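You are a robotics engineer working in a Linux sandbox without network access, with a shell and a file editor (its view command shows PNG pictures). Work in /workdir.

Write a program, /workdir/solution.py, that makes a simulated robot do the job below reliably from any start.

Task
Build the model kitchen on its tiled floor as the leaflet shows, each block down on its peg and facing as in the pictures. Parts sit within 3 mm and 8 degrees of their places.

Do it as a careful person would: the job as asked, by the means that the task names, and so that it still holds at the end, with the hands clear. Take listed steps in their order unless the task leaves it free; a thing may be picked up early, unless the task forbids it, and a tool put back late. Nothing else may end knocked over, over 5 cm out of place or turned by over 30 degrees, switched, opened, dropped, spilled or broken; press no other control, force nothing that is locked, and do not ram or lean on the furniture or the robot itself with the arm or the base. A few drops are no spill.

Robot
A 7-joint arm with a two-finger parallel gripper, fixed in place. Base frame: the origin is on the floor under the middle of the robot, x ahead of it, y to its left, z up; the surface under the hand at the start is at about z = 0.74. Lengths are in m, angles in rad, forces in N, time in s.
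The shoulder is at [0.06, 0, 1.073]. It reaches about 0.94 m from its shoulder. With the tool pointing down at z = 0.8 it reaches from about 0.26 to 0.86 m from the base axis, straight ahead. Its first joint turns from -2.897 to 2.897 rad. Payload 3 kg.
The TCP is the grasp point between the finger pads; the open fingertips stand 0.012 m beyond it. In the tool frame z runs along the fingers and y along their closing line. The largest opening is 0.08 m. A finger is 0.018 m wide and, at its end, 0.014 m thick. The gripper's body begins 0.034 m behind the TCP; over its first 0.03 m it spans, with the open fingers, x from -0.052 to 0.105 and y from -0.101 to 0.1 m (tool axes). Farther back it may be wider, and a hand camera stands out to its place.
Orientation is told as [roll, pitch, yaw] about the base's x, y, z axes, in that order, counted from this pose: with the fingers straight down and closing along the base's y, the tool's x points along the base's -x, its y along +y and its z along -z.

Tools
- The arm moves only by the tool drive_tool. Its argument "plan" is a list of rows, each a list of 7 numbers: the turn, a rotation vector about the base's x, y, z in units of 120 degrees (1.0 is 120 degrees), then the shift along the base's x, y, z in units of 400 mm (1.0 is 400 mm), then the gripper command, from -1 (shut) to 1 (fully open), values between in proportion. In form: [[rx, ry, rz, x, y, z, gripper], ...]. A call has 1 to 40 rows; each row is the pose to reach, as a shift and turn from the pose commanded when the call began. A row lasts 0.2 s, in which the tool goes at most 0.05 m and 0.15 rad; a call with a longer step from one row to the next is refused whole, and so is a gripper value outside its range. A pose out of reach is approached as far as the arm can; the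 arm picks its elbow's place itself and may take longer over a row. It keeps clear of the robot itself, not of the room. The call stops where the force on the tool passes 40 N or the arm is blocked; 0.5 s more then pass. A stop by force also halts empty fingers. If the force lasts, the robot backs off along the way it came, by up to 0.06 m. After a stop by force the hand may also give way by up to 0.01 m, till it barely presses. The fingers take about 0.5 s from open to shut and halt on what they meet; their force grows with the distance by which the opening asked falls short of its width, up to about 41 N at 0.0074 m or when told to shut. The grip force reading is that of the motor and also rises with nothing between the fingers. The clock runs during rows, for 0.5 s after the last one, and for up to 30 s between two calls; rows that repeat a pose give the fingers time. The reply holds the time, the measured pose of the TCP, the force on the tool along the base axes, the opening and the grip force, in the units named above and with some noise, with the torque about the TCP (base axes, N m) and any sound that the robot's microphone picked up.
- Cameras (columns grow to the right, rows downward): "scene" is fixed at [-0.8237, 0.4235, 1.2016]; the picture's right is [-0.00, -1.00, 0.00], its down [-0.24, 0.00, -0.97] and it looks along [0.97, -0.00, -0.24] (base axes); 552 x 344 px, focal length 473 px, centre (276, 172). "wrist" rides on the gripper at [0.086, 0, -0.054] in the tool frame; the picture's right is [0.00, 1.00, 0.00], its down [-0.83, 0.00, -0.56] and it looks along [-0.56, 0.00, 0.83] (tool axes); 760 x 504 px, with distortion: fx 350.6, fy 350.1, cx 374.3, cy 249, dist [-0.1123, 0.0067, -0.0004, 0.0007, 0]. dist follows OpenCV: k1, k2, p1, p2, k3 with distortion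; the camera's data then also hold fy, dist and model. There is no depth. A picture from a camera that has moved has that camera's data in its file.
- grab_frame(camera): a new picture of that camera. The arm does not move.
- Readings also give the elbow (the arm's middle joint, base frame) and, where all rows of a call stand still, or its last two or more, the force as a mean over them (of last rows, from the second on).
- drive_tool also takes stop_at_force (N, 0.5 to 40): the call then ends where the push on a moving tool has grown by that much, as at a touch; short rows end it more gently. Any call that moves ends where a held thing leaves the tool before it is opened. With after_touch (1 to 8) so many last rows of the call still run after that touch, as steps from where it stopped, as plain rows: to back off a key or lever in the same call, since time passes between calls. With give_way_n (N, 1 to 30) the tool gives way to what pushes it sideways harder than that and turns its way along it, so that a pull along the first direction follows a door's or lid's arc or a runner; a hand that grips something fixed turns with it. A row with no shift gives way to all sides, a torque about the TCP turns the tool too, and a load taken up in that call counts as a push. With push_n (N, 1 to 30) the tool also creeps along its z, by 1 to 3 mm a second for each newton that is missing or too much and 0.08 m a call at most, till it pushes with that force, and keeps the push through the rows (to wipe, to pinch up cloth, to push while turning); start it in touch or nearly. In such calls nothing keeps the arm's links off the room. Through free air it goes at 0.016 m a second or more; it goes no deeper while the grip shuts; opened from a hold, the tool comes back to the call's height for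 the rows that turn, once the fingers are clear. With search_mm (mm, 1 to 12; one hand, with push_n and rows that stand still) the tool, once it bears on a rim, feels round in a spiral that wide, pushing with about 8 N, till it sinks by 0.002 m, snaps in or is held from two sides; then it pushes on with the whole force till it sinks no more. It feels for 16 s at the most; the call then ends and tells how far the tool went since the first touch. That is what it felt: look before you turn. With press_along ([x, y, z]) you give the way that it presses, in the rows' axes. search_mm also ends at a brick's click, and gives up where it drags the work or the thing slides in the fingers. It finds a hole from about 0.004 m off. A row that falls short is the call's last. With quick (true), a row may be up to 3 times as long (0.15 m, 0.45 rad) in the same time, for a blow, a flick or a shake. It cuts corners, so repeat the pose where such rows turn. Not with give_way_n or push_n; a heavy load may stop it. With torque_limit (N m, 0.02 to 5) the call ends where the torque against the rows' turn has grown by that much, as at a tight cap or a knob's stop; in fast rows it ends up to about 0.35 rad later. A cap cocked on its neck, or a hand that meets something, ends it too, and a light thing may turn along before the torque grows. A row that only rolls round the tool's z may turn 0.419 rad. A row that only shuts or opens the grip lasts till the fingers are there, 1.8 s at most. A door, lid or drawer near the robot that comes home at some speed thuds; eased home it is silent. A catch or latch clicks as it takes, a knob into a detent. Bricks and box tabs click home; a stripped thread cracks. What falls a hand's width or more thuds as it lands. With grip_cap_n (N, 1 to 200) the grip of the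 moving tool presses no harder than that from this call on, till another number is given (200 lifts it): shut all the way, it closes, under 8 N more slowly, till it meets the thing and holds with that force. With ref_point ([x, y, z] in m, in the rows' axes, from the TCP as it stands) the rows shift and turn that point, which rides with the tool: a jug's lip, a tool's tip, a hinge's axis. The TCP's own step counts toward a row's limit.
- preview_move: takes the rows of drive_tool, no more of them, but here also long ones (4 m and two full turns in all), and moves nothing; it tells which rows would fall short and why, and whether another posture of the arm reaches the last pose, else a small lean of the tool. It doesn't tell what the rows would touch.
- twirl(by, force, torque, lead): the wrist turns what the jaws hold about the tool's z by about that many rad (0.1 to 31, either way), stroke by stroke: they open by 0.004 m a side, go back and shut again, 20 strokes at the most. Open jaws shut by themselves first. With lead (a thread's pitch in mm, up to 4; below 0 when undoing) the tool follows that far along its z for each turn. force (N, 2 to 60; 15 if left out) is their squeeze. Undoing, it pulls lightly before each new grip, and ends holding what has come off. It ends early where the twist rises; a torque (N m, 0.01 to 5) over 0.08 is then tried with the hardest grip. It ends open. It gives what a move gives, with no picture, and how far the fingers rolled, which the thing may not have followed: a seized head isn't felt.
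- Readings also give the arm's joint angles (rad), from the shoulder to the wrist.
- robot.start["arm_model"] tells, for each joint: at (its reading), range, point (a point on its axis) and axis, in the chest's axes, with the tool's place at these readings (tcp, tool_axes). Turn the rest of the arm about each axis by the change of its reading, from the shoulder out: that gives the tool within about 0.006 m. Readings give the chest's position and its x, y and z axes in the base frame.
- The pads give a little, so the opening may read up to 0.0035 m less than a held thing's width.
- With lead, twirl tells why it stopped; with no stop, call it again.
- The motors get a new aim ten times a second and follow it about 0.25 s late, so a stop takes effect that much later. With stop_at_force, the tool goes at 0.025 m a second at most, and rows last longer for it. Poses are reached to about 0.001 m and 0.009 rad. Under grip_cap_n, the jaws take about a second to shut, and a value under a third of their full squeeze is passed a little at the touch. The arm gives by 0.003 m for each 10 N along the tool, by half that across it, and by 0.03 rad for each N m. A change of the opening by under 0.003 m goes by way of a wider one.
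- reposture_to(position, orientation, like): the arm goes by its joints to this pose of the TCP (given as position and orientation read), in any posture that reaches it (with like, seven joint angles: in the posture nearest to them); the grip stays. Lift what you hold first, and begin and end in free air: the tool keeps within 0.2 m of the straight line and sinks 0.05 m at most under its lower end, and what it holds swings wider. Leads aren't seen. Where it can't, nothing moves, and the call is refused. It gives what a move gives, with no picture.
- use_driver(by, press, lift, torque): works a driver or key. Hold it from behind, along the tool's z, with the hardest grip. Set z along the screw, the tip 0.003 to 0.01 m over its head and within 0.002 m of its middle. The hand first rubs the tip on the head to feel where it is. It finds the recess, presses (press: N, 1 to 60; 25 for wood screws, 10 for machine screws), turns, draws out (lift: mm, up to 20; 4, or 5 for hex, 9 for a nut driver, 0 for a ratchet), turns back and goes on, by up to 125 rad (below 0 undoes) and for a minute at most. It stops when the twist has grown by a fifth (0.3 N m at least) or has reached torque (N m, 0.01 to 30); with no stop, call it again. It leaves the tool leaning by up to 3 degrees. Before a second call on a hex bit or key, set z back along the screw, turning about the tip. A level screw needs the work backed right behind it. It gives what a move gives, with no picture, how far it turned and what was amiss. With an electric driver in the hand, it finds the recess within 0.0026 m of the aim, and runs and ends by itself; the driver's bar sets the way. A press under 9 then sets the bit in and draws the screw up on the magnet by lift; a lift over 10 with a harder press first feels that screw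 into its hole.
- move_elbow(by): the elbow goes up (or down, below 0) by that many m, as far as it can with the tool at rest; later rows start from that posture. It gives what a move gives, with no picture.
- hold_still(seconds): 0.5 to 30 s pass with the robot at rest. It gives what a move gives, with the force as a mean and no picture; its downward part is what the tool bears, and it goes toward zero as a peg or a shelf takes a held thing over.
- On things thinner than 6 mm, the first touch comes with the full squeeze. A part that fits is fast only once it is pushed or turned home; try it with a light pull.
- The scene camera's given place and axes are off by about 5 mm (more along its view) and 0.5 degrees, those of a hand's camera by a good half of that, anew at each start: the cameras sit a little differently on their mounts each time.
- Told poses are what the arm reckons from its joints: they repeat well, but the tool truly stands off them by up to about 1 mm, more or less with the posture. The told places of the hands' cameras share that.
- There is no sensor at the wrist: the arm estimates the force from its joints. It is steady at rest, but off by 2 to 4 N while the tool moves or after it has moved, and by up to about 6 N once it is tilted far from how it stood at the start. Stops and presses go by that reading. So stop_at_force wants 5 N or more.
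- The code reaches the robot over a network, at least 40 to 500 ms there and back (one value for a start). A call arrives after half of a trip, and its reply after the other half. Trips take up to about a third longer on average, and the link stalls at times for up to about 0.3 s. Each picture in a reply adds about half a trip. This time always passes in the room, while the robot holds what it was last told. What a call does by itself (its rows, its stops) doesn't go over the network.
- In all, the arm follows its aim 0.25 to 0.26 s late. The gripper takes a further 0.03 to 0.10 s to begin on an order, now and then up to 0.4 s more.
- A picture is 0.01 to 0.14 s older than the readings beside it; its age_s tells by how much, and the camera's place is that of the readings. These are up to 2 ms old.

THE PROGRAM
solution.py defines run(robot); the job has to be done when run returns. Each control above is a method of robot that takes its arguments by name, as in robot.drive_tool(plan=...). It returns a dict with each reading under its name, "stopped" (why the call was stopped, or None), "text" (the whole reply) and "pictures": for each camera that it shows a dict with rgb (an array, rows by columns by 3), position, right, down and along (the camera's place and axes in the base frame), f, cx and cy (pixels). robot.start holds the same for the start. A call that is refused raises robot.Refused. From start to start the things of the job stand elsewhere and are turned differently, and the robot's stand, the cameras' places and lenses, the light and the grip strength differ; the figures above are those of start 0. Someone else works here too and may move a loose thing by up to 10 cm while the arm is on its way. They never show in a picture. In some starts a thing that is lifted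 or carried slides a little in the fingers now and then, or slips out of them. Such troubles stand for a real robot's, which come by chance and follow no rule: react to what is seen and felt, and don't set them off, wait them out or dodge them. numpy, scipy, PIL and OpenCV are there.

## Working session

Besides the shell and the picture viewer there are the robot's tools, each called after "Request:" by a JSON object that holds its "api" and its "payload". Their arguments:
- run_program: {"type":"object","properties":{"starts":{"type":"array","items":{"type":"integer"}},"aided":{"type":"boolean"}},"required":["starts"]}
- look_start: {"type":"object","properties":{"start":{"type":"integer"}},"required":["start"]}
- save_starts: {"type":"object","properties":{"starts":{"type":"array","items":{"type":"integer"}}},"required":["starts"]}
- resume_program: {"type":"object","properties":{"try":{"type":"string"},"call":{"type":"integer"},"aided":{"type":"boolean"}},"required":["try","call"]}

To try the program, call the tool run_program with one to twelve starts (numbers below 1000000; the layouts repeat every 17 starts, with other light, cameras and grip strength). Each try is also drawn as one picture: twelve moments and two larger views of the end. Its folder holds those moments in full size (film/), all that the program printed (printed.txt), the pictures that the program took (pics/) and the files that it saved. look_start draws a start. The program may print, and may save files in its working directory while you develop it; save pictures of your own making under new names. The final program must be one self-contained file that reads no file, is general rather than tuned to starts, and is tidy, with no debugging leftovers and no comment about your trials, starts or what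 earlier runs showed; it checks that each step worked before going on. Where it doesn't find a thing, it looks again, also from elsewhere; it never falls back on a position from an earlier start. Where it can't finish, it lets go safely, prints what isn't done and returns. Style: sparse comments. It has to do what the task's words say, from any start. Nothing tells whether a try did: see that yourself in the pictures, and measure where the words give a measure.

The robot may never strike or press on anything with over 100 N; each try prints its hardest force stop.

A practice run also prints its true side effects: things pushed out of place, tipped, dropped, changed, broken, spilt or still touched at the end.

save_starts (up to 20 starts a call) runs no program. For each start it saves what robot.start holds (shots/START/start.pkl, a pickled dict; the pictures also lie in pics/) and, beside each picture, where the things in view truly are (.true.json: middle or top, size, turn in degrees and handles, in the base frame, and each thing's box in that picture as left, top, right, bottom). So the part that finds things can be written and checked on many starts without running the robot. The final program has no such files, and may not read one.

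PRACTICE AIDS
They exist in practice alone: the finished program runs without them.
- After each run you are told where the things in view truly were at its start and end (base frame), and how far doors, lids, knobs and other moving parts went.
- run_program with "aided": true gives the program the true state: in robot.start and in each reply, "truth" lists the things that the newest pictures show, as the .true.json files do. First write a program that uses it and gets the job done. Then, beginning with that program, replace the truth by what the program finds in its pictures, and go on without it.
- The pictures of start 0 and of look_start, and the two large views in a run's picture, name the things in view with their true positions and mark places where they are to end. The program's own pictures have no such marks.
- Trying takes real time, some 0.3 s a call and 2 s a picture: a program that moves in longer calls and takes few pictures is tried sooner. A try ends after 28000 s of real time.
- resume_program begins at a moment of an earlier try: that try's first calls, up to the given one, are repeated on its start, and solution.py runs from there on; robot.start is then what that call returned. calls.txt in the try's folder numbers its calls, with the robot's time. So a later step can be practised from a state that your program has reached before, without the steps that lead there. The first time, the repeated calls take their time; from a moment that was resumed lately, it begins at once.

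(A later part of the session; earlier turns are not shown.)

```bash
cd /workdir && cat src/00_head.py src/10_parts.py src/20_view.py
```

```text
"""Builds the model kitchen of the leaflet on its tiled floor."""
import collections
import copy
import functools
import itertools
import math

import cv2
import numpy as np
from scipy import ndimage, special
from scipy.spatial.transform import Rotation

cv2.setNumThreads(1)

MM = 0.001
UP = np.array([0.0, 0.0, 1.0])
CORNERS = np.array(list(itertools.product((-1.0, 1.0), repeat=3)))


class Mishap(Exception):
    """A step did not work, and is to be tried again."""


class Unfinished(Exception):
    """The job can't be finished."""


# ---------------------------------------------------------------- geometry

def unit(v):
    return v / np.maximum(np.linalg.norm(v, axis=-1, keepdims=True), 1e-12)


def wrap(angle):
    return (angle + math.pi) % (2 * math.pi) - math.pi


def turn(w):
    return Rotation.from_rotvec(w).as_matrix()


def turn_z(angle):
    return turn(np.multiply.outer(angle, UP))


def turn_vector(R):
    return Rotation.from_matrix(R).as_rotvec()


def pose(R=np.eye(3), p=(0.0, 0.0, 0.0)):
    R, p = np.asarray(R), np.asarray(p)
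    T = np.zeros(np.broadcast_shapes(R.shape[:-2], p.shape[:-1]) + (4, 4))
    T[..., :3, :3], T[..., :3, 3], T[..., 3, 3] = R, p, 1.0
    return T


def inverse(T):
    R = np.swapaxes(T[..., :3, :3], -1, -2)
    return pose(R, -(R @ T[..., :3, 3:])[..., 0])


def apply(T, points):
    return np.asarray(points) @ np.swapaxes(T[..., :3, :3], -1, -2) + (T[:3, 3] if T.ndim == 2 else T[..., None, :3, 3])


def shifted(T, by):
    return pose(T[..., :3, :3], T[..., :3, 3] + by)


def backed(T, by):
    return shifted(T, -by * T[..., :3, 2])


def twisted(T, step, about):
    """T turned by step[3:] about a point and then shifted by step[:3]."""
    R = turn(step[..., 3:])
    return pose(R, about + step[..., :3] - R @ about) @ T


def grid(*axes):
    return np.stack(np.meshgrid(*axes, indexing="ij"), -1)


def heading(T):
    return math.atan2(T[1, 0], T[0, 0])


def angle_between(A, B):
    return float(np.linalg.norm(turn_vector(A[:3, :3] @ B[:3, :3].T)))


def distance(A, B):
    return np.linalg.norm(A[..., :3, 3] - B[..., :3, 3], axis=-1)


class Boxes:
    """Oriented boxes: their poses (n, 4, 4) and half sizes (n, 3)."""

    def __init__(self, poses=(), halves=()):
        self.poses = np.reshape(poses, (-1, 4, 4))
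        self.halves = np.reshape(halves, (-1, 3))

    @staticmethod
    def spanning(spans):
        spans = np.reshape(spans, (-1, 3, 2)) * MM
        return Boxes(pose(p=spans.mean(2)), np.abs(spans[..., 1] - spans[..., 0]) / 2)

    def __add__(self, other):
        return Boxes(np.concatenate([self.poses, other.poses]), np.concatenate([self.halves, other.halves]))

    def __len__(self):
        return len(self.halves)

    def __getitem__(self, index):
        return Boxes(self.poses[index], self.halves[index])

    def moved(self, T):
        return Boxes(T @ self.poses, self.halves)

    def grown(self, by):
        return Boxes(self.poses, self.halves + by)

    def corners(self):
        return apply(self.poses, CORNERS * self.halves[:, None]).reshape(-1, 3)

    def local(self, points):
        return (points - self.poses[:, None, :3, 3]) @ self.poses[:, :3, :3]

    def contain(self, points):
        return (np.abs(self.local(points)) <= self.halves[:, None]).all(2).any(0)

    def hide(self, eye, points):
        """Which of the points lie behind or inside a box, as seen from the eye."""
        middle = points.mean(0)
        sight, to_box = middle - eye, self.poses[:, :3, 3] - eye
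        along = np.clip(to_box @ sight / (sight @ sight), 0, 1)
        spread = np.linalg.norm(points - middle, axis=1).max()
        near = self[np.linalg.norm(to_box - along[:, None] * sight, axis=1) < spread + np.linalg.norm(self.halves, axis=1)]
        start = near.local(eye[None])
        step = 1 / (near.local(points) - start + 1e-12)
        centre, width = -start * step, np.abs(near.halves[:, None] * step)
        low, high = centre - width, centre + width
        enter = np.maximum(np.maximum(low[..., 0], low[..., 1]), low[..., 2])
        leave = np.minimum(np.minimum(high[..., 0], high[..., 1]), high[..., 2])
        return ((enter < leave) & (enter < 1) & (leave > 0)).any(0)

    def clearance(self, placements, others, cap=0.03):
        """For each placement of these boxes, a lower bound of their distance from the others."""
        result = np.full(len(placements), cap)
        mine = placements[:, None] @ self.poses
        offset = others.local(mine[..., :3, 3].reshape(-1, 3))
        rough = np.linalg.norm(np.maximum(np.abs(offset) - others.halves[:, None], 0), axis=2)
        j, k = np.nonzero(rough < np.tile(np.linalg.norm(self.halves, axis=1), len(placements)) + cap)
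        for s in range(0, len(j), 20000):
            jj, kk = j[s:s + 20000], k[s:s + 20000]
            R = np.swapaxes(others.poses[jj, :3, :3], 1, 2) @ mine.reshape(-1, 4, 4)[kk, :3, :3]
            t, a, b, A = offset[jj, kk], others.halves[jj], self.halves[kk % len(self)], np.abs(R)
            gap = np.maximum((np.abs(t) - a - (A @ b[..., None])[..., 0]).max(1),
                             (np.abs((t[:, None] @ R)[:, 0]) - b - (a[:, None] @ A)[:, 0]).max(1))
            u, v = [1, 2, 0], [2, 0, 1]
            cross = (np.abs(t[:, v, None] * R[:, u] - t[:, u, None] * R[:, v])
                     - a[:, u, None] * A[:, v] - a[:, v, None] * A[:, u]
                     - b[:, None, u] * A[:, :, v] - b[:, None, v] * A[:, :, u])
            sine = np.sqrt(np.maximum(1 - R * R, 1e-9))
            gap = np.maximum(gap, np.where(sine > 0.02, cross / sine, -1.0).max((1, 2)))
            np.minimum.at(result, kk // len(self), gap)
        return result


def join(groups):
    return sum(groups, Boxes())


# ---------------------------------------------------------------- the kit and its leaflet (sizes in mm)

PEG_HEIGHT = 5


def block(width, depth, low, high, x=0.0, y=0.0):
    return x - width / 2, x + width / 2, y - depth / 2, y + depth / 2, low, high


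def peg(level, x=0.0, y=0.0, width=14, depth=14):
    return block(width, depth, level, level + PEG_HEIGHT, x, y)


ROW, ISLAND_ROW, MIDDLE, ISLAND_MIDDLE = 62.0, -50.0, 20.5, -30.5
FLOOR_PEGS = [(x, ROW) for x in (-118.5, -77.5, -36.5, MIDDLE, 77.5, 118.5)] + [(ISLAND_MIDDLE + x, ISLAND_ROW) for x in (-51, 0, 51)]
FLOOR = Boxes.spanning([block(290, 190, -15, 0)] + [peg(0, x, y) for x, y in FLOOR_PEGS])
TILE_LINES = ([((x, -94, 0), (x, 94, 0), UP, True) for x in range(-120, 121, 40)]
              + [((-144, y, 0), (144, y, 0), UP, True) for y in range(-80, 81, 40)])
BENCH_HEIGHT, MAT_LEVEL, TABLE_LEVEL, TRAY_HEIGHT = 0.74, -0.015, -0.025, 0.06
WORK_MAT = Boxes.spanning(block(900, 320, -10, 0))
LEAFLET = Boxes.spanning(block(420, 3, 0, 300, y=1.5))


# ---------------------------------------------------------------- pictures

HIDDEN, THING, WOOD, MAT = range(4)
WOOD_HUE, MAT_HUE = (0.073, -0.173), (-0.37, -0.153)


def tint(rgb):
    """Red and blue against green, as logarithms, and the logarithm of green."""
    r, g, b = np.moveaxis(np.log(np.asarray(rgb, np.float32) + 6), -1, 0)
    return np.stack([r - g, b - g, g], -1)


def has_hue(tints, hue, least, aside):
    along = tints[..., :2] @ np.float32(hue) / np.dot(hue, hue)
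    return (along > least) & (along < 2.3) & (np.abs(tints[..., :2] @ unit(np.float32([-hue[1], hue[0]]))) < aside)


class View:
    """A picture with its camera. `mount` corrects the told place of the camera; `grey` is the tiled floor's tint."""

    def __init__(self, picture, mount=np.eye(4), blind=Boxes(), grey=None):
        self.rgb, self.grey = np.ascontiguousarray(picture["rgb"], dtype=np.uint8), grey
        axes = Rotation.from_matrix(np.array([picture["right"], picture["down"], picture["along"]]).T).as_matrix()
        self.told = pose(axes, picture["position"])
        self.T = self.told @ mount
        self.focal = np.array([picture["f"], picture.get("fy", picture["f"])])
        self.centre = np.array([picture["cx"], picture["cy"]])
        self.dist = np.array(picture.get("dist", np.zeros(5)), dtype=float)
        self.size = np.array(self.rgb.shape[1::-1])
        self.free = cv2.circle(np.zeros(self.rgb.shape[:2], np.uint8), self.centre.astype(int), int(1.17 * self.focal[0]), 1, -1)
        self.free[self.silhouette(blind.moved(self.told))] = 0

    @property
    def eye(self):
        return self.T[:3, 3]

    def within(self, frame):
        """The same picture, for points that are given in another frame."""
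        view = copy.copy(self)
        view.T = inverse(frame) @ self.T
        return view

    def project(self, points):
        q = (points - self.eye) @ self.T[:3, :3]
        depth = np.maximum(q[..., 2], 1e-4)
        x, y = np.clip(q[..., 0] / depth, -4, 4), np.clip(q[..., 1] / depth, -4, 4)
        k1, k2, p1, p2, k3 = self.dist
        r2 = np.minimum(x * x + y * y, 2.6)
        gain = 1 + r2 * (k1 + r2 * (k2 + r2 * k3)) + 2 * (p1 * y + p2 * x)
        return np.stack([x * gain + p2 * r2, y * gain + p1 * r2], -1) * self.focal + self.centre

    def slope(self, points):
        """How the pixel of each point changes as the point moves: (n, 2, 3)."""
        uv = self.project(points[:, None] + np.vstack([np.zeros(3), np.eye(3) * 1e-5]))
        return np.swapaxes(uv[:, 1:] - uv[:, :1], 1, 2) / 1e-5

    def rays(self, uv):
        K = np.array([[self.focal[0], 0, self.centre[0]], [0, self.focal[1], self.centre[1]], [0, 0, 1]])
        xy = cv2.undistortPointsIter(np.reshape(uv, (-1, 1, 2)).astype(float), K, self.dist, None, None, (3, 30, 1e-6))
        return np.column_stack([xy[:, 0], np.ones(len(xy))]) @ self.T[:3, :3].T

    def on_level(self, uv, z):
        rays = self.rays(uv)
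        return self.eye + rays * ((z - self.eye[2]) / np.minimum(rays[:, 2], -1e-3))[:, None]

    def silhouette(self, boxes):
        mask = np.zeros(self.rgb.shape[:2], np.uint8)
        for box in boxes.corners().reshape(-1, 8, 3):
            outline = self.project((box[:, None] + box).reshape(-1, 3) / 2)
            cv2.fillConvexPoly(mask, cv2.convexHull(np.clip(outline, -3000, 3000).astype(np.int32)), 1)
        return mask > 0

    def lookup(self, image, uv):
        """The image's values at the nearest pixels, and 0 outside of it."""
        u, v = (uv[..., 0] + 0.5).astype(np.int32), (uv[..., 1] + 0.5).astype(np.int32)
        inside = (u >= 4) & (v >= 4) & (u < self.size[0] - 4) & (v < self.size[1] - 4)
        values = image[v * inside, u * inside]
        return values * inside.reshape(inside.shape + (1,) * (image.ndim - 2))

    def shows(self, uv):
        return self.lookup(self.free, uv) > 0

    def colours(self, uv):
        grid = np.reshape(uv, (len(uv), -1, 2)).astype(np.float32)
        values = cv2.remap(self.rgb, grid, None, cv2.INTER_LINEAR, borderMode=cv2.BORDER_REPLICATE)
        return values.reshape(uv.shape[:-1] + (3,)).astype(np.float32)

    def flattened(self, T, xs, ys):
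        """The picture laid onto the plane z = 0 of a frame, and where it shows that plane."""
        uv = self.project(apply(T, grid(xs, ys, [0.0])[:, :, 0]))
        return self.colours(uv), self.shows(uv)

    def tints(self):
        return (tint(cv2.GaussianBlur(self.rgb.astype(np.float32), (0, 0), 1.0)) - self.grey).astype(np.float16)

    def cover(self):
        """Each pixel as HIDDEN by the hand, taken by a THING, or bare WOOD or MAT."""
        tints = self.tints.astype(np.float32)
        return np.uint8(np.select([has_hue(tints, WOOD_HUE, 0.6, 0.1), has_hue(tints, MAT_HUE, 0.55, 0.13)], [WOOD, MAT], THING) * self.free)

    def edge_map(self):
        """At half size, for six directions: how near each pixel is to an edge that runs that way."""
        image = cv2.GaussianBlur(self.rgb.astype(np.float32), (0, 0), 1.1)
        image = np.log(image + 30)
        dx, dy = cv2.Sobel(image, -1, 1, 0), cv2.Sobel(image, -1, 0, 1)
        xx, yy, xy = (dx * dx).sum(2), (dy * dy).sum(2), (dx * dy).sum(2)
        power, angle = xx + yy, 0.5 * np.arctan2(2 * xy, xx - yy)
        crest = cv2.Canny(*(np.int16(1000 * np.sqrt(power) * f(angle)) for f in (np.cos, np.sin)), 60, 110, L2gradient=True)
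        near_thing = cv2.dilate(cv2.morphologyEx(np.uint8(self.cover == THING), cv2.MORPH_OPEN, np.ones((3, 3))), np.ones((5, 5)))
        strength = 255 * power / (power + 0.035) * (crest > 0) * self.free * (0.35 + 0.65 * near_thing)
        layers = []
        for k in range(6):
            layer = np.uint8(strength * (np.abs(np.sin(angle - k * math.pi / 6)) > 0.92))
            for radius in range(7):
                shape = cv2.getStructuringElement(cv2.MORPH_CROSS if radius % 2 else cv2.MORPH_RECT, (3, 3))
                layer = np.maximum(layer, cv2.subtract(cv2.dilate(layer, shape), 30))
            layers.append(np.where(self.free, np.maximum(layer, 1), 0)[::2, ::2])
        return np.pad(np.array(layers), ((0, 0), (1, 1), (1, 1)))

    def find_edges(self, points, tangents, thin, reach):
        """Searches across each model edge for an edge (or a thin dark line) in the picture.

        Returns the offsets in pixels, their strengths and how the offsets change as the points move."""
        uv, slope = self.project(points), self.slope(points)
        along = unit((slope @ tangents[..., None])[..., 0])
        across = along[:, ::-1] * (-1, 1)
        steps = np.arange(-math.ceil(reach) - 3, math.ceil(reach) + 4)
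        strip = (uv[:, None, None] + steps[:, None, None] * across[:, None, None]
                 + np.array([-2.0, 0.0, 2.0])[:, None] * along[:, None, None])
        profile = self.colours(strip).sum(2) / 3
        level = profile[:, 2:-2].sum(2) / 3
        contrast = np.linalg.norm(profile[:, 3:-1] - profile[:, 1:-3], axis=2)
        dip = np.maximum((profile[:, 4:] + profile[:, :-4]).sum(2) / 3 - 2 * level, 0)
        contrast = np.where(thin[:, None], dip, contrast)
        left, middle, right = contrast[:, :-2], contrast[:, 1:-1], contrast[:, 2:]
        offset = steps[3:-3] + np.clip(0.5 * (right - left) / np.maximum(2 * middle - left - right, 1e-6), -0.5, 0.5)
        ratio = (middle / (level[:, 1:-1] + 40) / 0.09) ** 2
        strength = ratio / (1 + ratio) * (middle >= left) * (middle >= right) * (np.abs(offset) <= reach)
        best = np.argmax(strength * ratio ** 0.1 * np.exp(-(offset / reach) ** 2), axis=1)
        rows = np.arange(len(best))
        return offset[rows, best], strength[rows, best], (across[:, None] @ slope)[:, 0]


class Outline:
    """Sample points along the edges of a shape, with the faces that meet there."""

    def __init__(self, boxes, spacing, lines=()):
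        segments = []
        for T, half in zip(boxes.poses, boxes.halves):
            for a in range(3):
                for s, t in itertools.product((-1, 1), repeat=2):
                    n1, n2 = s * T[:3, (a + 1) % 3], t * T[:3, (a + 2) % 3]
                    middle = T[:3, 3] + n1 * half[(a + 1) % 3] + n2 * half[(a + 2) % 3]
                    if half[a] > 3.1 * MM:
                        segments.append((middle, T[:3, a] * half[a], n1, n2, False))
        for start, end, normal, thin in lines:
            start, end = np.array(start) * MM, np.array(end) * MM
            segments.append(((start + end) / 2, (end - start) / 2, normal, normal, thin))
        rows = []
        for middle, half, n1, n2, thin in segments:
            length = np.linalg.norm(half)
            n = max(2, round(2 * length / spacing))
            rows += [(middle + half * (1 - min(0.3, MM / length)) * ((2 * k + 1) / n - 1), half / length, n1, n2, thin) for k in range(n)]
        self.points, self.tangents, self.n1, self.n2, self.thin = (np.array(column) for column in zip(*rows))
        self.solid = boxes.grown(-0.3 * MM)

    def near(self, point, radius):
        outline, kept = copy.copy(self), np.linalg.norm(self.points - point, axis=1) < radius
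        for name in ("points", "tangents", "n1", "n2", "thin"):
            setattr(outline, name, getattr(self, name)[kept])
        return outline

    def visible(self, view, T, others=Boxes()):
        """Indices of the samples in sight, and which of those lie on the silhouette."""
        eye = apply(inverse(T), view.eye)
        sight = unit(eye - self.points)
        a, b = (sight * self.n1).sum(1), (sight * self.n2).sum(1)
        front, back = np.maximum(a, b), np.minimum(a, b)
        sliver = (back > 0) & (back < 0.1)
        index = np.flatnonzero((front > 0.1) & ~sliver & view.shows(view.project(apply(T, self.points))))
        if len(index):
            index = index[~(self.solid + others.moved(inverse(T))).hide(eye, self.points[index] + sight[index] * 0.6 * MM)]
        return index, back[index] < 0


def edge_rows(outline, T, view, index, reach, about):
    """Weighted linear equations for a small motion of T that brings its edges onto the picture's."""
    points = apply(T, outline.points[index])
    offset, strength, slope = view.find_edges(points, outline.tangents[index] @ T[:3, :3].T, outline.thin[index], reach)
    return np.hstack([slope, np.cross(points - about, slope)]), offset, strength


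def robust_step(J, offset, strength, scale, stiffness, pull):
    """Solves J step = offset, outliers aside, against springs that pull the step towards `pull`."""
    step = np.zeros(J.shape[1])
    for spread in (2.0, 1.3, 1.0, 1.0):
        weighted = J.T * (strength / (1 + ((offset - J @ step) / (scale * spread)) ** 2) ** 2)
        step = np.linalg.solve(weighted @ J + np.diag(stiffness), weighted @ offset + stiffness * pull)
    return step


LOOSE, SNUG, TIGHT = np.repeat([0.02, 0.4], 3), np.repeat([0.003, 0.08], 3), np.repeat([0.001, 0.01], 3)
SLIDING = np.array([1, 1, 0.01, 0.01, 0.01, 1])


def fit(outline, T, views, others=Boxes(), reaches=(6, 4, 3, 2), play=LOOSE):
    """Refines a pose on the edges in the views; `play` is how far each coordinate is expected to be off."""
    about = apply(T, outline.points.mean(0))
    total = np.zeros(6)
    for reach in reaches:
        seen = [(view, outline.visible(view, T, others)[0]) for view in views]
        rows = [edge_rows(outline, T, view, index, reach, about + total[:3]) for view, index in seen if len(index)]
        if not rows:
            break
        J, offset, strength = (np.concatenate(column) for column in zip(*rows))
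        step = robust_step(J, offset, strength, 0.4 * reach, (0.5 * reach / play) ** 2, -total)
        T = twisted(T, step, about + total[:3])
        total += step
    return T


def agreement(outline, T, views, others=Boxes(), reach=1.5):
    """The share of the edges in sight that the pictures bear out, and how much of them is in sight."""
    found = expected = 0.0
    for view in views:
        index, silhouette = outline.visible(view, T, others)
        if len(index):
            _, offset, strength = edge_rows(outline, T, view, index, reach + 0.5, T[:3, 3])
            weight = np.where(silhouette, 1.0, 0.5)
            found += weight @ (strength * np.exp(-0.5 * (offset / reach) ** 2))
            expected += weight.sum()
    return found / (expected + 1.0), expected


BOX_EDGES = np.array([(i, j) for i, j in itertools.combinations(range(8), 2) if np.abs(CORNERS[i] - CORNERS[j]).sum() == 2])
EDGE_MIDDLES = CORNERS[BOX_EDGES].mean(1)


def rough_score(half, views, poses):
    """For many poses of a box: how much of its edges lies near edges in the pictures."""
    if len(poses) > 3000:
        return np.concatenate([rough_score(half, views, poses[i:i + 3000]) for i in range(0, len(poses), 3000)])
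    points = apply(poses, np.vstack([CORNERS, EDGE_MIDDLES]) * half)
    found, expected = np.zeros(len(poses)), np.full(len(poses), 30.0)
    for view in views:
        eye = ((view.eye - poses[:, None, :3, 3]) @ poses[:, :3, :3]).astype(np.float32)
        faces = ((eye * np.float32(EDGE_MIDDLES) > half) @ np.ones(3, np.float32))
        uv = np.float32(view.project(points) / 2 + 1.5)
        first, middle, last = uv[:, BOX_EDGES[:, 0]], uv[:, 8:], uv[:, BOX_EDGES[:, 1]]
        du, dv = np.moveaxis(last - first, -1, 0)
        weight = np.minimum(np.hypot(du, dv), 45) * np.float32([0, 1, 0.5])[faces.astype(int)]
        layer = np.rint(np.arctan2(dv, du) * (6 / math.pi) + 12).astype(np.int32) % 6
        _, rows, columns = view.edge_map.shape
        for at in (0.75 * first + 0.25 * middle, 0.25 * first + 0.75 * middle, 0.25 * last + 0.75 * middle, 0.75 * last + 0.25 * middle):
            u, v = np.clip(at[..., 0], 0, columns - 1).astype(np.int32), np.clip(at[..., 1], 0, rows - 1).astype(np.int32)
            near = view.edge_map.take((layer * rows + v) * columns + u)
            found += (weight * near).sum(1) / 255
            expected += (weight * (near > 0)).sum(1)
    return found / expected


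def climb(score, half, poses, spread, rounds=7, tries=40):
    """Moves each pose of a box to where its score is higher, by random steps that shrink."""
    random = np.random.default_rng(0)
    for k in range(rounds):
        steps = random.normal(size=(len(poses), tries, 6)) * np.repeat(spread, 3) * 0.76 ** k * (random.random((len(poses), tries, 6)) < 0.6)
        steps[:, 0] = 0
        pivots = apply(poses, random.uniform(-1, 1, (tries, 3)) * half)
        R = turn(steps[..., 3:].reshape(-1, 3)).reshape(len(poses), tries, 3, 3)
        moved = pose(R, pivots + steps[..., :3] - (R @ pivots[..., None])[..., 0]) @ poses[:, None]
        scores = score(moved.reshape(-1, 4, 4)).reshape(len(poses), tries)
        poses = moved[np.arange(len(poses)), scores.argmax(1)]
    return poses, scores.max(1)
```

```bash
cd /workdir && cat src/25_bench.py src/28_kinds.py
```

```text
# ---------------------------------------------------------------- the bench

FLOOR_OUTLINE = Outline(FLOOR, 0.005, TILE_LINES)


def find_floor(view, level):
    """The pose of the tiled floor, from the pattern of its orange pegs, and how clearly its faintest pegs show."""
    cell = 0.003
    axis = np.arange(-0.45, 0.45, cell)
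    frame = pose(p=view.on_level(view.centre, level + 0.005)[0])
    colours, seen = view.flattened(frame, axis, axis)
    warmth = tint(colours) @ np.float32([1, -1, 0])
    spots = np.clip(cv2.GaussianBlur(warmth, (0, 0), 1.3) - ndimage.maximum_filter(
        cv2.GaussianBlur(warmth, (0, 0), 1.0), footprint=np.abs(np.hypot(*np.mgrid[-7:8, -7:8]) - 6.3) < 0.5), 0, 0.25)
    spots = np.pad(cv2.dilate(spots * seen, np.ones((3, 3))) + cv2.GaussianBlur(spots * seen, (0, 0), 1.2), 50)
    pegs, n, best = np.column_stack([FLOOR_PEGS, np.zeros(9)]) * MM, len(axis), (-1, None, None)
    for yaw in np.radians(np.arange(0, 360, 2)):
        values = np.array([spots[i:i + n, j:j + n] for i, j, _ in np.rint(pegs @ turn_z(yaw).T / cell).astype(int) + 50])
        i, j = np.unravel_index(values.sum(0).argmax(), (n, n))
        if values[:, i, j].sum() > best[0]:
            best = values[:, i, j].sum(), np.sort(values[:, i, j])[1], frame @ pose(turn_z(yaw), (axis[i], axis[j], -0.005))
    return best[2], best[1]


def calibrate(views, floor):
    """Finds the camera's error on its mount together with the floor's pose; the views are corrected."""
    mount, total = inverse(views[0].told) @ views[0].T, np.zeros(12)
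    play = np.r_[0.02, 0.02, 0.01, 1e-4, 1e-4, 0.1, np.full(3, 0.005), np.full(3, 0.008)]
    for reach in (10, 7, 5, 3, 2, 2):
        rows = []
        for view in views:
            index = FLOOR_OUTLINE.visible(view, floor)[0]
            J, offset, strength = edge_rows(FLOOR_OUTLINE, floor, view, index, reach, floor[:3, 3])
            about_eye = J[:, 3:] + np.cross(floor[:3, 3] - view.eye, J[:, :3])
            rows.append((np.hstack([J, -J[:, :3] @ view.T[:3, :3], -about_eye @ view.T[:3, :3]]), offset, strength))
        step = robust_step(*(np.concatenate(column) for column in zip(*rows)), 0.4 * reach, (3 / play) ** 2, -total)
        floor, mount, total = twisted(floor, step[:6], floor[:3, 3]), mount @ pose(turn(step[9:]), step[6:9]), total + step
        for view in views:
            view.T = view.told @ mount
    return floor, mount


def floor_grey(views, floor):
    points = apply(floor, grid(np.arange(-0.13, 0.13, 0.01), np.arange(-0.08, 0.08, 0.01), [0.0]).reshape(-1, 3))
    pixels = [(view, view.project(points)) for view in views]
    return np.median(np.concatenate([tint(view.colours(uv))[view.shows(uv)] for view, uv in pixels]), axis=0)


def share(views, points, classes):
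    """For each point, the share of the pictures showing it in which it falls on these classes of pixel."""
    cover = np.array([view.lookup(view.cover, view.project(points)) for view in views])
    return np.isin(cover, classes).sum(0) / np.maximum((cover != HIDDEN).sum(0), 1)


def bounding_box(points, low, high):
    """The smallest upright box round some points of the plane; its x runs along its longer side."""
    centre, size, angle = cv2.minAreaRect(np.float32(points))
    T = pose(turn_z(math.radians(angle + 90 * (size[1] > size[0]))), (*centre, (low + high) / 2))
    return Boxes(T, (max(size) / 2, min(size) / 2, (high - low) / 2))


class Bench:
    """The things that stay in place. Its frame lies on the mat, with x along the bench and y away from the robot."""

    def __init__(self, views, floor, shoulder):
        axis = np.arange(-0.7, 0.7, 0.004)
        cells = grid(axis, axis, [MAT_LEVEL])[:, :, 0]
        green = ndimage.binary_opening(share(views, apply(floor, cells), [MAT]) > 0.3, iterations=2)
        labels = ndimage.label(green | (np.abs(cells[..., :2]) < FLOOR.halves[0, :2] + 0.03).all(2))[0]
        T = floor @ bounding_box(cells[green & (labels == labels[len(axis) // 2, len(axis) // 2])][:, :2], MAT_LEVEL, MAT_LEVEL).poses[0]
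        T = T @ pose(turn_z(math.pi * (T[:3, 1] @ (T[:3, 3] - shoulder) < 0)))
        self.frame = fit(Outline(WORK_MAT, 0.01), T, views, reaches=(16, 10, 6, 4, 3), play=np.array([0.02, 0.02, 1e-5, 1e-5, 1e-5, 0.03]))
        self.mat = WORK_MAT.moved(self.frame)
        self.floor, self.leaflet, self.trays = floor, Boxes(), Boxes()
        self.table = Boxes.spanning(block(2000, 1200, -60, -10, y=380)).moved(self.frame)

    def fixtures(self):
        return FLOOR.moved(self.floor) + self.mat + self.table + self.leaflet + self.trays

    def occluders(self):
        return self.leaflet + self.trays + FLOOR[:1].grown(-0.002).moved(self.floor)

    def level(self, points, margin=0.0):
        """The height of the ground under each point, with the mat and the floor wider by a margin."""
        height = np.full(len(points), self.floor[2, 3] + TABLE_LEVEL)
        for box, level in ((self.mat, MAT_LEVEL), (FLOOR[:1].moved(self.floor), 0.0)):
            height[box.grown(UP + margin).contain(points)] = self.floor[2, 3] + level
        return height

    def find_leaflet(self, views):
        """The leaflet leans back behind the mat; the space behind it counts as solid."""
        places = grid(np.arange(-0.3, 0.3, 0.006), np.arange(0.1, 0.32, 0.005), [-0.003]).reshape(-1, 3)
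        poses = self.frame @ pose(turn([-math.pi / 6, 0, 0]), places) @ LEAFLET.poses[0]
        score = functools.partial(rough_score, LEAFLET.halves[0], views)
        poses, scores = climb(score, LEAFLET.halves[0], poses[np.argsort(-score(poses))[:8]], (0.004, 0.015))
        self.leaflet = Boxes(poses[scores.argmax()] @ pose(p=(0, 0.06, 0)), LEAFLET.halves + (0, 0.06, 0))

    def find_surroundings(self, views):
        """The table's front and ends, and the trays: wide things that hide the wood behind the mat."""
        xs, ys = np.arange(-1.0, 1.0, 0.005), np.arange(-0.35, 0.5, 0.005)
        cells = grid(xs, ys, [TABLE_LEVEL - MAT_LEVEL])[:, :, 0]
        bare = ndimage.binary_opening(share(views, apply(self.frame, cells), [WOOD, MAT]) > 0.5, iterations=3)
        front = ys[np.argmax(bare[np.abs(xs) < 0.4].mean(0) > 0.5)]
        left, right = xs[bare[:, (ys > 0) & (ys < 0.2)].mean(1) > 0.5][[0, -1]]
        self.table = Boxes.spanning(np.array([left, right, front, 0.6, -0.06, -0.01]) / MM).moved(self.frame)
        taken = share(views, apply(self.frame, cells + TRAY_HEIGHT * UP), [THING]) > 0.8
        taken &= ~ndimage.binary_erosion(bare) & (cells[..., 0] > left + 0.01) & (cells[..., 0] < right - 0.01) & (cells[..., 1] > 0.1)
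        beside = np.abs(self.leaflet.local(apply(self.frame, cells.reshape(-1, 3)))[0, :, 0]) > LEAFLET.halves[0, 0] + 0.1
        labels, n = ndimage.label(ndimage.binary_opening(ndimage.binary_fill_holes(taken) & beside.reshape(taken.shape), np.ones((17, 17))))
        self.trays = join(bounding_box(cells[labels == k + 1][:, :2], -0.01, TRAY_HEIGHT - 0.01) for k in range(n)).grown(0.003).moved(self.frame)


# ---------------------------------------------------------------- the blocks and their places (sizes in mm)

QUARTER_TURNS = np.rint(Rotation.create_group("O").as_matrix())
CREAM, WHITE, BLACK = (-0.02, -0.02, 0.36), (-0.035, 0.03, 0.5), (-0.04, 0.07, -0.85)


class Pattern:
    """Marks on one face of a block: printed ones that change its brightness, or pegs, which change its hue."""

    def __init__(self, half, lean, marks, raised, trust):
        R = turn([lean, 0, 0])
        self.half, self.raised, self.trust = np.abs(R.T) @ half, raised, trust
        self.frame, self.marks = pose(R, R[:, 2] * self.half[2]), np.array(marks) * (MM, MM, MM, MM, 1)

    def measure(self, T, view, others):
        """How strongly the marks show if the block lies thus (1: as printed), and the spread of that figure."""
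        frame = T @ self.frame
        eye = apply(inverse(frame), view.eye)
        sight = unit(eye)
        if sight[2] < 0.22:
            return None
        pixel = np.linalg.norm(eye) / view.focal[0] / np.sqrt(1 - sight[:2] ** 2)
        inner = self.half[:2] - 0.6 * MM - 1.3 * pixel
        axes = [np.linspace(-r, r, max(3, int(2 * r / max(step, 0.5 * MM)))) for r, step in zip(inner, pixel)]
        points = apply(frame, grid(*axes, [0.0]).reshape(-1, 3))
        uv = view.project(points)
        seen = view.shows(uv) & ~others.hide(view.eye, points)
        if inner.min() < 2 * MM or seen.mean() < 0.3:
            return None
        shift = -self.raised * 0.7 * PEG_HEIGHT * MM * sight[:2] / sight[2]
        spans = [[special.ndtr((axis - mark[2 * k] - shift[k]) / blur) - special.ndtr((axis - mark[2 * k + 1] - shift[k]) / blur)
                  for k, (axis, blur) in enumerate(zip(axes, np.hypot(pixel, 0.4 * MM)))] for mark in self.marks]
        model = sum(mark[4] * np.outer(*span) for mark, span in zip(self.marks, spans)).ravel()
        colours = view.colours(uv)
        actual = tint(colours) @ (1, -1, 0) if self.raised else np.log(colours @ (0.6, 0.3, 0.1) + 6)
        actual = actual * (-1 if self.raised and np.median(tint(colours)[:, 1]) < -0.6 else 1)
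        shading = np.polynomial.legendre.legvander2d(*(grid(*axes) / inner).reshape(-1, 2).T, (2, 2 if self.raised else 4))[seen]
        both = np.column_stack([model, actual])[seen]
        model, actual = (both - shading @ np.linalg.lstsq(shading, both, rcond=1e-4)[0]).T
        power = model @ model + 1e-9
        strength = model @ actual / power
        return strength, 2.7 * np.std(actual - np.clip(strength, 0, 1.5) * model) / math.sqrt(power)

    def evidence(self, T, view, others):
        """The log odds that the marks are there."""
        strength, spread = self.measure(T, view, others) or (0.0, 100.0)
        there, absent = spread ** 2 + 0.3 ** 2, spread ** 2 + 0.08 ** 2
        strength = np.clip(strength, 0.0, 1.3 + spread)
        odds = 0.5 * ((strength - 0.04) ** 2 / absent - (strength - 1) ** 2 / there + math.log(absent / there))
        return self.trust * math.asinh(odds / self.trust)


class Kind:
    """A kind of block. Its frame lies in the middle of its body, with the front towards -y.

    The sizes are given from its foot. Marks are rectangles (from, to, from, to, change of log brightness)."""

    def __init__(self, name, size, colour, extras=(), front=(), top=(), holes=((0, 0, 15, 15),), likenesses=1):
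        self.name, self.colour = name, np.float32(colour)
        self.half = np.array(size) * MM / 2
        self.boxes = Boxes.spanning([block(*size[:2], 0, size[2]), *extras]).moved(pose(p=-self.half * UP))
        self.body, self.extras = self.boxes[:1], self.boxes[1:]
        self.plain, self.outline = Outline(self.body, 0.003), Outline(self.boxes, 0.002)
        self.likenesses = pose(turn_z(np.arange(likenesses) * 2 * math.pi / likenesses))
        front = [(a, b, c - size[2] / 2, d - size[2] / 2, dark) for a, b, c, d, dark in front]
        foot = [(x - w / 2, x + w / 2, -y - d / 2, -y + d / 2, -0.5) for x, y, w, d in holes]
        pegs = [(*span[:4], 0.3) for span in extras if span[5] - span[4] == PEG_HEIGHT]
        self.patterns = [Pattern(self.half, *face) for face in ((math.pi / 2, front, False, 6), (0, top, False, 6),
                                                                (0, pegs, True, 6), (math.pi, foot, False, 1.5)) if face[1]]

    def probes(self):
        """Points inside the block and just outside of it, with weights that add up to 1 and to -1."""
        cells = grid(*[np.arange(-0.0385, 0.04, 0.0035)] * 3).reshape(-1, 3)
        extras = apply(self.extras.poses, grid(*[(-0.6, 0, 0.6)] * 3).reshape(-1, 3) * self.extras.halves[:, None]).reshape(-1, 3)
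        groups = [cells[self.body.contain(cells) & ~self.body.grown(-0.004).contain(cells)], extras[::2],
                  cells[self.boxes.grown(0.0062).contain(cells) & ~self.boxes.grown(0.0027).contain(cells)][::3]]
        return np.vstack(groups), np.concatenate([np.full(len(g), w / len(g)) for g, w in zip(groups, (0.6, 0.4, -1))])

    def turns(self, within):
        """The quarter turns that leave the body's shape as it is, to within so much."""
        return QUARTER_TURNS[np.abs(np.abs(QUARTER_TURNS) @ self.half - self.half).max(1) <= within / 2 + 1e-9]


def line(half, level, width=1.0, dark=-0.9):
    return -half, half, level - width / 2, level + width / 2, dark


def door(level, dark):
    return [line(16, level - 2.5, 1, dark), line(20, level, 0.5, dark), line(16, level + 2.5, 1, dark)]


WIDE = Kind("wide drawer", (72, 40, 52), CREAM, [peg(52)], [line(28, 48.7, 0.7), line(35, 25.7, 0.4), line(28, 22.3, 0.7)])
LOW = Kind("low drawer", (40, 40, 33), CREAM, [peg(33)], [line(15, 29.5, dark=-0.6), line(19, 5, 0.4, -0.5)])
HOB = Kind("hob", (72, 40, 10), WHITE, [peg(10, 0, 13, 30, 6)], top=[(-28.5, 28.5, -17.5, 3.5, -1.2)])
SPLASHBACK = Kind("splashback", (72, 14, 34), (-0.1, -0.77, 0.1), [peg(34, 0, 0, 30, 6)], holes=[(0, 0, 31, 7)], likenesses=2)
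HOOD = Kind("hood", (58, 22, 36), (-0.05, 0.05, 0.3), [block(20, 16, 36, 50, y=3)],
            [line(22, 7.5), line(22, 28)] + [(x - w, x + w, 7.5, 28, -0.9) for x, w in ((-21.5, 0.5), (0, 1), (21.5, 0.5))], holes=[(0, 4, 31, 7)])
OVEN = Kind("oven", (40, 40, 70), (0.0, 0.02, 0.05), [peg(70)],
            [line(18, 67, 2), line(15.5, 47.2, 23.5), line(18, 28.3, 2.5), line(15.5, 12, 18)])
COFFEE = Kind("coffee machine", (40, 40, 70), BLACK, [peg(70)],
              [line(15, 52.2, 22.5, 0.8), line(3, 57.7, 11.5, -0.8), line(19, 31.5, 11, 0.6), line(18, 34, 3, -0.6)])
CUPBOARD = Kind("cupboard", (40, 40, 44), CREAM, front=[line(15, 3.5, dark=-0.4)])
LARDER = Kind("larder", (40, 40, 147), CREAM, front=door(68, -0.8))
FRIDGE = Kind("fridge", (40, 40, 147), (-0.2, 0.15, 0.1), front=door(58.5, -0.55))
ISLAND = Kind("island unit", (50, 46, 51), (0.0, -0.01, -0.45), [peg(51)], [line(24, z, 0.6, -0.35) for z in (4.5, 20, 35.5)])
ISLAND_TOP = Kind("island top", (158, 54, 11), WHITE, [peg(11, -50, 4.5), peg(11, 47, -15, 7, 7)],
                  top=[(32.5, 62, -3.5, 18.5, -0.4)], holes=[(x, 0, 15, 15) for x in (-51, 0, 51)])
SCALE = Kind("scale", (24, 24, 9), (-0.04, 0.05, -1.0), [block(17, 17, 16.5, 18)], likenesses=4)
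TAP = Kind("tap", (13.7, 13.7, 12), (-0.02, 0.02, -0.1),
           [block(3.5, 3.5, 12, 31), block(3.5, 16, 29, 32.5, y=7), block(3, 3, 23.5, 30, y=14)], holes=[(0, 0, 8, 8)])
SMALL = (SCALE, TAP)


class Slot:
    """A place in the kitchen, in the floor's frame, and the slot whose peg it sits on."""

    def __init__(self, kind, x, y, on=None):
        self.kind, self.on = kind, on
        foot = np.zeros(3) if on is None else on.T[:3, 3] + on.kind.half * UP
        self.T = pose(p=foot + (x * MM, y * MM, kind.half[2]))


def leaflet_steps():
    lows = [Slot(LOW, x, ROW) for x in (-36.5, 77.5)]
    wide = Slot(WIDE, MIDDLE, ROW)
    hob = Slot(HOB, 0, 0, wide)
    splashback = Slot(SPLASHBACK, 0, 13, hob)
    machines = [Slot(OVEN, 0, 0, lows[0]), Slot(COFFEE, 0, 0, lows[1])]
    units = [Slot(ISLAND, ISLAND_MIDDLE + x, ISLAND_ROW) for x in (-51, 0, 51)]
    top = Slot(ISLAND_TOP, 0, 0, units[1])
    return [wide, *lows, hob, splashback, Slot(HOOD, 0, -4, splashback), *machines, *(Slot(CUPBOARD, 0, 0, slot) for slot in machines),
            Slot(FRIDGE, -77.5, ROW), Slot(LARDER, -118.5, ROW), Slot(LARDER, 118.5, ROW), *units, top,
            Slot(TAP, 47, -15, top), Slot(SCALE, -50, 4.5, top)]
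```

```bash
cd /workdir && cat src/30_find.py
```

```text
# ---------------------------------------------------------------- finding blocks

class Part:
    """A block. `ways` lists the turns of its frame that fit its shape, each with its log odds against the present one."""

    def __init__(self, kind, T):
        self.kind, self.T, self.slot = kind, T, None
        self.ways = [(0.0, Q) for Q in pose(kind.turns(0.004))]
        self.views, self.inspected, self.inspections, self.moves, self.skew = [], False, 0, 0, 0.0

    @property
    def rivals(self):
        """The other ways round that are not yet ruled out."""
        return [Q for odds, Q in self.ways if odds > -9 and min(angle_between(Q, same) for same in self.kind.likenesses) > 1]

    @property
    def centre(self):
        return self.T[:3, 3]

    @property
    def boxes(self):
        return self.kind.boxes.moved(self.T)


def solids(parts):
    return join(part.boxes for part in parts)


def nearest_views(views, point, count):
    """The pictures that show the point from nearest by."""
    showing = [view for view in views if view.shows(view.project(point + 0.006 * CORNERS)).all()]
    return sorted(showing, key=lambda view: np.linalg.norm(view.eye - point))[:count]


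def colour_match(tints, colour, upward=1.0):
    """How like a colour the tints are; faces that look sideways are darker and take on the ground's hue."""
    aside = 1 - upward
    spread = np.float32([*(0.03 + 0.1 * np.abs(colour[:2]) + 0.02 * (colour[2] < -0.4) + 0.08 * aside), 0.3 + 0.1 * aside])
    return np.exp(-0.5 * np.square((tints - colour + np.float32([0, 0.05, 0.55]) * aside) / spread).sum(-1))


def face_points(half, axis, sign, steps):
    return np.roll(grid(steps, steps, [sign]).reshape(-1, 3), axis + 1, 1) * half


def resting_turns(kind, tilts):
    """The ways in which a block's body may lie, or lean by these angles."""
    shapes = {tuple(np.abs(R) @ kind.half): R for R in QUARTER_TURNS}
    result = []
    for (half, R), tilt in itertools.product(shapes.items(), tilts):
        if tilt == 0 and half[0] < half[1] or half[2] > 3 * min(half) and kind.half[2] < half[2]:
            continue
        lean = turn([0, tilt, 0]) @ R
        span = 2 * math.pi if tilt else math.pi / (2 if half[0] == half[1] else 1)
        radius = np.linalg.norm((CORNERS * kind.half @ lean.T)[:, :2], axis=1).max()
        result.append(turn_z(np.linspace(0, span, math.ceil(span / min(0.3, 0.007 / radius)), endpoint=False)) @ lean)
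    return np.concatenate(result)


class Search:
    """Looks for blocks in a part of the bench, by the colour of their upper faces and by their edges."""

    CELL = np.array([0.004, 0.004, 0.006])

    def __init__(self, bench, views, low, high):
        self.bench, self.views, self.origin = bench, views, np.r_[low, -0.003]
        self.cells = grid(*(np.arange(*span) for span in zip(self.origin, np.r_[high, 0.175], self.CELL)))
        points = apply(bench.frame, self.cells)
        self.taken = np.stack([share(views, points[:, :, k], [THING]) > 0.5 for k in range(points.shape[2])], 2)
        self.taken &= ndimage.binary_dilation(self.taken[:, :, :4].any(2), iterations=12)[..., None]
        self.taken[self.taken] = ~bench.occluders().contain(points[self.taken])
        self.points = points[self.taken]

    def leave_out(self, parts):
        """Gathers the tints of the taken cells, but for those that known blocks account for."""
        self.others, self.tints = self.bench.occluders() + solids(parts), []
        for view in self.views:
            uv = view.project(self.points)
            shown = view.lookup(view.free * ~view.silhouette(solids(parts)), uv) > 0
            self.tints.append((np.flatnonzero(shown), view.lookup(view.tints, uv[shown])))

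    def colour_volume(self, colour):
        match, seen = np.zeros(len(self.points), np.float32), np.full(len(self.points), 0.8, np.float32)
        for shown, tints in self.tints:
            match[shown] += colour_match(tints, colour)
            seen[shown] += 1
        volume = np.zeros(self.taken.shape, np.float32)
        volume[self.taken] = match / seen
        return volume

    def seeds(self, kind, tilts, count=5000):
        """Poses on the ground whose upper faces have the block's colour, unlike what is round them."""
        bench, size, volume = self.bench, np.array(self.taken.shape), self.colour_volume(kind.colour)
        i, j = np.nonzero(ndimage.maximum_filter(volume.max(2), 5 + int(0.02 * max(tilts) / self.CELL[0])) > 0.25)
        places = apply(bench.frame, self.cells[i, j, 0])
        usable = ~bench.trays.contain(places) & bench.table.grown((0.005, 0.005, 1)).contain(places)
        i, j, places = i[usable], j[usable], places[usable]
        ground, found = bench.level(places), []

        def match(cells, offsets):
            at = np.clip(np.rint(cells[:, None] + offsets / self.CELL).astype(int), 0, size - 1)
            return volume[at[..., 0], at[..., 1], at[..., 2]].mean(1)

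        for R in resting_turns(kind, tilts):
            axis = np.abs(R[2]).argmax()
            face = face_points(1.0, axis, np.sign(R[2, axis]), (-1, 0, 1))
            spread = face * (np.arange(3) != axis)
            height = ground + np.abs(R[2]) @ kind.half
            cells = np.column_stack([i, j, (height - bench.frame[2, 3] - self.origin[2]) / self.CELL[2]])
            inner = match(cells, (face - 0.3 * spread) * kind.half @ R.T)
            good = np.flatnonzero(inner > 0.15)
            score = inner[good] - 0.7 * match(cells[good], (face * kind.half + 0.008 * spread)[spread.any(1)] @ R.T)
            best = np.argsort(-score)[:count // 10]
            found.append((score[best], pose(bench.frame[:3, :3] @ R, np.column_stack([places[good[best], :2], height[good[best]]]))))
        scores, poses = (np.concatenate(column) for column in zip(*found))
        best = np.argsort(-scores)[:count]
        return poses[best], np.maximum(scores[best], 0.02)

    def candidates(self, kind, tilts, count):
        poses, scores = self.seeds(kind, tilts)
        regions = np.rint(poses[:, :3, 3] / 0.05)
        for region in np.unique(regions, axis=0):
            inside = (regions == region).all(1)
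            views = nearest_views(self.views, poses[inside, :3, 3].mean(0), 5)
            scores[inside] = scores[inside] ** 0.3 * rough_score(kind.half, views, poses[inside])
        extents = np.einsum("nij,j,nkj->nik", poses[:, :3, :3], kind.half, poses[:, :3, :3])
        for _ in range(count):
            if not (scores > 0.1).any():
                return
            k = scores.argmax()
            alike = np.abs(extents - extents[k]).max((1, 2)) < 0.1 * kind.half.max()
            scores[alike & (np.linalg.norm(poses[:, :3, 3] - poses[k, :3, 3], axis=1) < 0.012)] = 0
            views = nearest_views(self.views, poses[k, :3, 3], 5)
            spread = 0.004, min(0.15, 0.006 / kind.half.max())
            T = climb(functools.partial(rough_score, kind.half, views), kind.half, poses[k:k + 1], spread, tries=70)[0][0]
            part = Part(kind, fit(kind.plain, T, views, self.others, (5, 3, 2, 2)))
            rating = rate(part, self.views, self.others)
            scores[kind.body.moved(part.T).contain(poses[:, :3, 3])] *= 0.85 if rating < 0.65 else 0.6
            yield rating, part

    def find(self, kinds, known):
        """Finds as many as it can of the kinds (which may repeat): first the plain cases, then the hard ones."""
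        found, kinds = [], list(kinds)
        for tilts, least in (((0,), 0.66), ((0,), 0.6), ((0, 0.3, 0.6, 0.9), 0.5)):
            if kinds:
                self.leave_out(known + found)
            pool = [pair for kind in dict.fromkeys(kinds) for pair in self.candidates(kind, tilts, 8 + 4 * kinds.count(kind))]
            for rating, part in sorted(pool, key=lambda pair: -pair[0] - 2 * pair[1].kind.half.sum()):
                others = self.bench.occluders() + solids(known + found)
                if rating > least - 0.12 and part.kind in kinds and self.rests(part, others) and rate(part, self.views, others) > least:
                    found.append(part)
                    kinds.remove(part.kind)
        return found

    def rests(self, part, others):
        """Whether a block may be where it seems to be: not in the ground or in another one, nor in the air."""
        corners = part.kind.body.moved(part.T).corners()
        gap = part.kind.body.clearance(part.T[None], others)[0]
        if np.abs(part.T[2, :3]).max() > 0.997:
            grounded = corners[:, 2].min() < self.bench.level(part.centre[None], 0.004)[0] + 0.006
        else:
            grounded = (corners[:, 2] - self.bench.level(corners, 0.008)).min() < 0.007
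        return (grounded or gap < 0.002) and gap > -0.005 and (corners[:, 2] - self.bench.level(corners, -0.008)).min() > -0.006


def rate(part, views, others):
    """How well the pictures bear out a block: the share of its edges that is found, less if its colour is wrong."""
    kind, views = part.kind, nearest_views(views, part.centre, 6)
    match = total = 1e-6
    for axis, sign, view in itertools.product(range(3), (-1, 1), views):
        normal = sign * part.T[:3, axis]
        weight = unit(view.eye - part.centre - normal * kind.half[axis]) @ normal / kind.half[axis]
        if weight > 0:
            points = apply(part.T, face_points(kind.half, axis, sign, np.linspace(-0.8, 0.8, 4)))
            uv = view.project(points)
            uv = uv[view.shows(uv) & ~others.hide(view.eye, points)]
            match += weight * colour_match(view.lookup(view.tints, uv), kind.colour, float(normal[2])).sum()
            total += weight * len(uv)
    edges, amount = agreement(kind.plain, part.T, views, others)
    return edges * min(1.0, amount / len(kind.plain.points) * 1.5) * min(1.0, match / total / 0.35) ** 0.5 + 0.1 * (match / total - 0.5)


def leftovers(bench, views, parts, low, high, size):
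    """Spots, best first, where something of about this size stands that no known thing accounts for."""
    cell = 0.003
    points = apply(bench.frame, grid(*(np.arange(a, b, cell) for a, b in zip(low, high)), [0.0])[:, :, 0])
    points[..., 2] = bench.level(points.reshape(-1, 3)).reshape(points.shape[:2]) + 0.011
    known = (solids(parts) + bench.occluders()).grown(0.003)
    cover = np.array([view.lookup(view.cover * ~view.silhouette(known), view.project(points)) for view in views])
    taken = (cover == THING).sum(0) / ((cover != HIDDEN).sum(0) + 1.0)
    contrast = ndimage.uniform_filter(taken, round(size / cell)) - ndimage.uniform_filter(taken, round(4 * size / cell) + 1)
    peaks = (contrast == ndimage.maximum_filter(contrast, 15)) & (contrast > 0.3)
    spots = points[peaks][np.argsort(-contrast[peaks])]
    return spots[bench.table.grown(UP).contain(spots) & ~known.grown(0.004).contain(spots)] if len(spots) else spots


def find_small(kind, spot, bench, views, others):
    """Fits a small block to the silhouettes round a spot. Returns how well it fits, and the block."""
    cell, views = 0.00125, nearest_views(views, spot, 7)
    origin = spot - (0.06, 0.06, 0.03)
    points = origin + grid(np.arange(96), np.arange(96), np.arange(56)) * cell
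    cover = np.array([view.lookup(view.cover * ~view.silhouette(others), view.project(points)) for view in views] or [points[..., 0] * 0])
    volume = ndimage.gaussian_filter(((cover == THING).sum(0) / ((cover != HIDDEN).sum(0) + 0.3)) ** 1.5, 0.7)
    samples, weights = kind.probes

    def score(poses):
        at = np.clip(np.rint((apply(poses, samples) - origin) / cell).astype(int), 0, np.array(volume.shape) - 1)
        corners = apply(poses, kind.boxes.corners())
        gap = (corners[..., 2] - bench.level(corners.reshape(-1, 3), -0.002).reshape(len(poses), -1)).min(1)
        return volume[at[..., 0], at[..., 1], at[..., 2]] @ weights - 25 * np.abs(gap)

    places = spot + grid(*[np.arange(-0.015, 0.016, 0.003)] * 2, [0.0]).reshape(-1, 3)
    seeds = []
    for R in (turn_z(np.arange(6) * math.pi / 12)[:, None] @ QUARTER_TURNS).reshape(-1, 3, 3):
        places[:, 2] = bench.level(places) - (kind.boxes.corners() @ R[2]).min()
        seeds.append(pose(R, places[score(pose(R, places)).argmax()]))
    seeds = np.array(seeds)
    poses, scores = climb(score, kind.half, seeds[np.argsort(-score(seeds))[:16]], (0.002, 0.15), rounds=9, tries=60)
    refined = [fit(kind.outline, T, views, others, (4, 3, 2, 2), np.repeat([0.002, 0.1], 3)) for T in poses[np.argsort(-scores)[:8]]]
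    ratings = score(np.array(refined)) + [agreement(kind.outline, T, views, others)[0] for T in refined]
    return ratings.max(), Part(kind, refined[ratings.argmax()])


def orient(part, views, others, close):
    """Weighs the ways in which a block may lie against further pictures, and turns its frame the likeliest way."""
    kind, fits, options = part.kind, {}, []
    for odds, Q in part.ways:
        shape = tuple(np.abs(Q[:3, :3]) @ kind.half)
        if shape not in fits:
            T = fit(kind.plain, part.T @ Q, part.views or views[:6], others, (6, 4, 3, 2), SNUG)
            fits[shape] = np.array([T] + [fit(kind.plain, T, [view], others, (3, 2), TIGHT) for view in views]) @ Q.T
        T, *seen = fits[shape] @ Q
        marks = sum(pattern.evidence(S, view, others.grown(0.002)) for pattern in kind.patterns for S, view in zip(seen, views))
        edges = [agreement(kind.outline, S, [view], others)[0] for S, view in zip(seen[:6], views)]
        options.append((odds + (marks + 25 * sum(edges) if close else 0.6 * marks + 5 * sum(edges) + 3 * T[2, 2]), Q, T))
    best, turned, part.T = max(options, key=lambda option: option[0])
    part.ways = [(odds - best, turned.T @ Q) for odds, Q, _ in options]


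def laid_flat(kind, T, bench):
    """The pose that a block takes if it tips onto its lowest face."""
    axis = np.abs(T[2, :3]).argmax()
    up = T[:3, axis] * np.sign(T[2, axis])
    R = turn(unit(np.cross(up, UP)) * math.acos(min(1.0, up[2]))) @ T[:3, :3]
    foot = T[:3, 3] - up * kind.half[axis]
    return pose(R, (*foot[:2], bench.level(foot[None])[0] + kind.half[axis]))


def refit(part, views, others, bench):
    """Fits a block's pose afresh, flat on the ground unless the pictures say otherwise. Returns it and their agreement."""
    outline, reaches = part.kind.outline, (10, 7, 5, 3, 2)
    free = fit(outline, part.T, views, others, reaches, SNUG)
    flat = fit(outline, laid_flat(part.kind, free, bench), views, others, reaches, SNUG * SLIDING)
    flat = fit(outline, flat, views, others, (2,), TIGHT * (1, 1, 0.3, 0.1, 0.1, 1))
    shares = [agreement(outline, T, views, others)[0] for T in (free, flat)]
    return (flat, shares[1]) if shares[1] > shares[0] - 0.06 else (free, shares[0])


class Scene:
    """What is known of the bench and the blocks on it. `unknown` is the space in which unseen blocks may stand."""

    def __init__(self):
        self.bench, self.unknown, self.parts, self.slots = None, Boxes(), [], leaflet_steps()

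    def place(self, slot):
        return self.bench.floor @ slot.T

    def loose(self):
        return [part for part in self.parts if part.slot is None]

    def built(self):
        return [part for part in self.parts if part.slot is not None]

    def open_slots(self):
        return [slot for slot in self.slots if all(part.slot is not slot for part in self.parts)]

    def missing(self):
        return list((collections.Counter(slot.kind for slot in self.slots) - collections.Counter(part.kind for part in self.parts)).elements())

    def others(self, part=None):
        return solids(other for other in self.parts if other is not part)

    def obstacles(self, without=None):
        return self.unknown + self.others(without) + (self.bench.fixtures() if self.bench else Boxes())

    def occluders(self, without=None):
        return self.bench.occluders() + self.others(without)

    def kitchen(self, before=None):
        """The blocks as they will stand when it is that slot's turn."""
        return join(slot.kind.boxes.moved(self.place(slot)) for slot in self.slots[:self.slots.index(before) if before else None])
```

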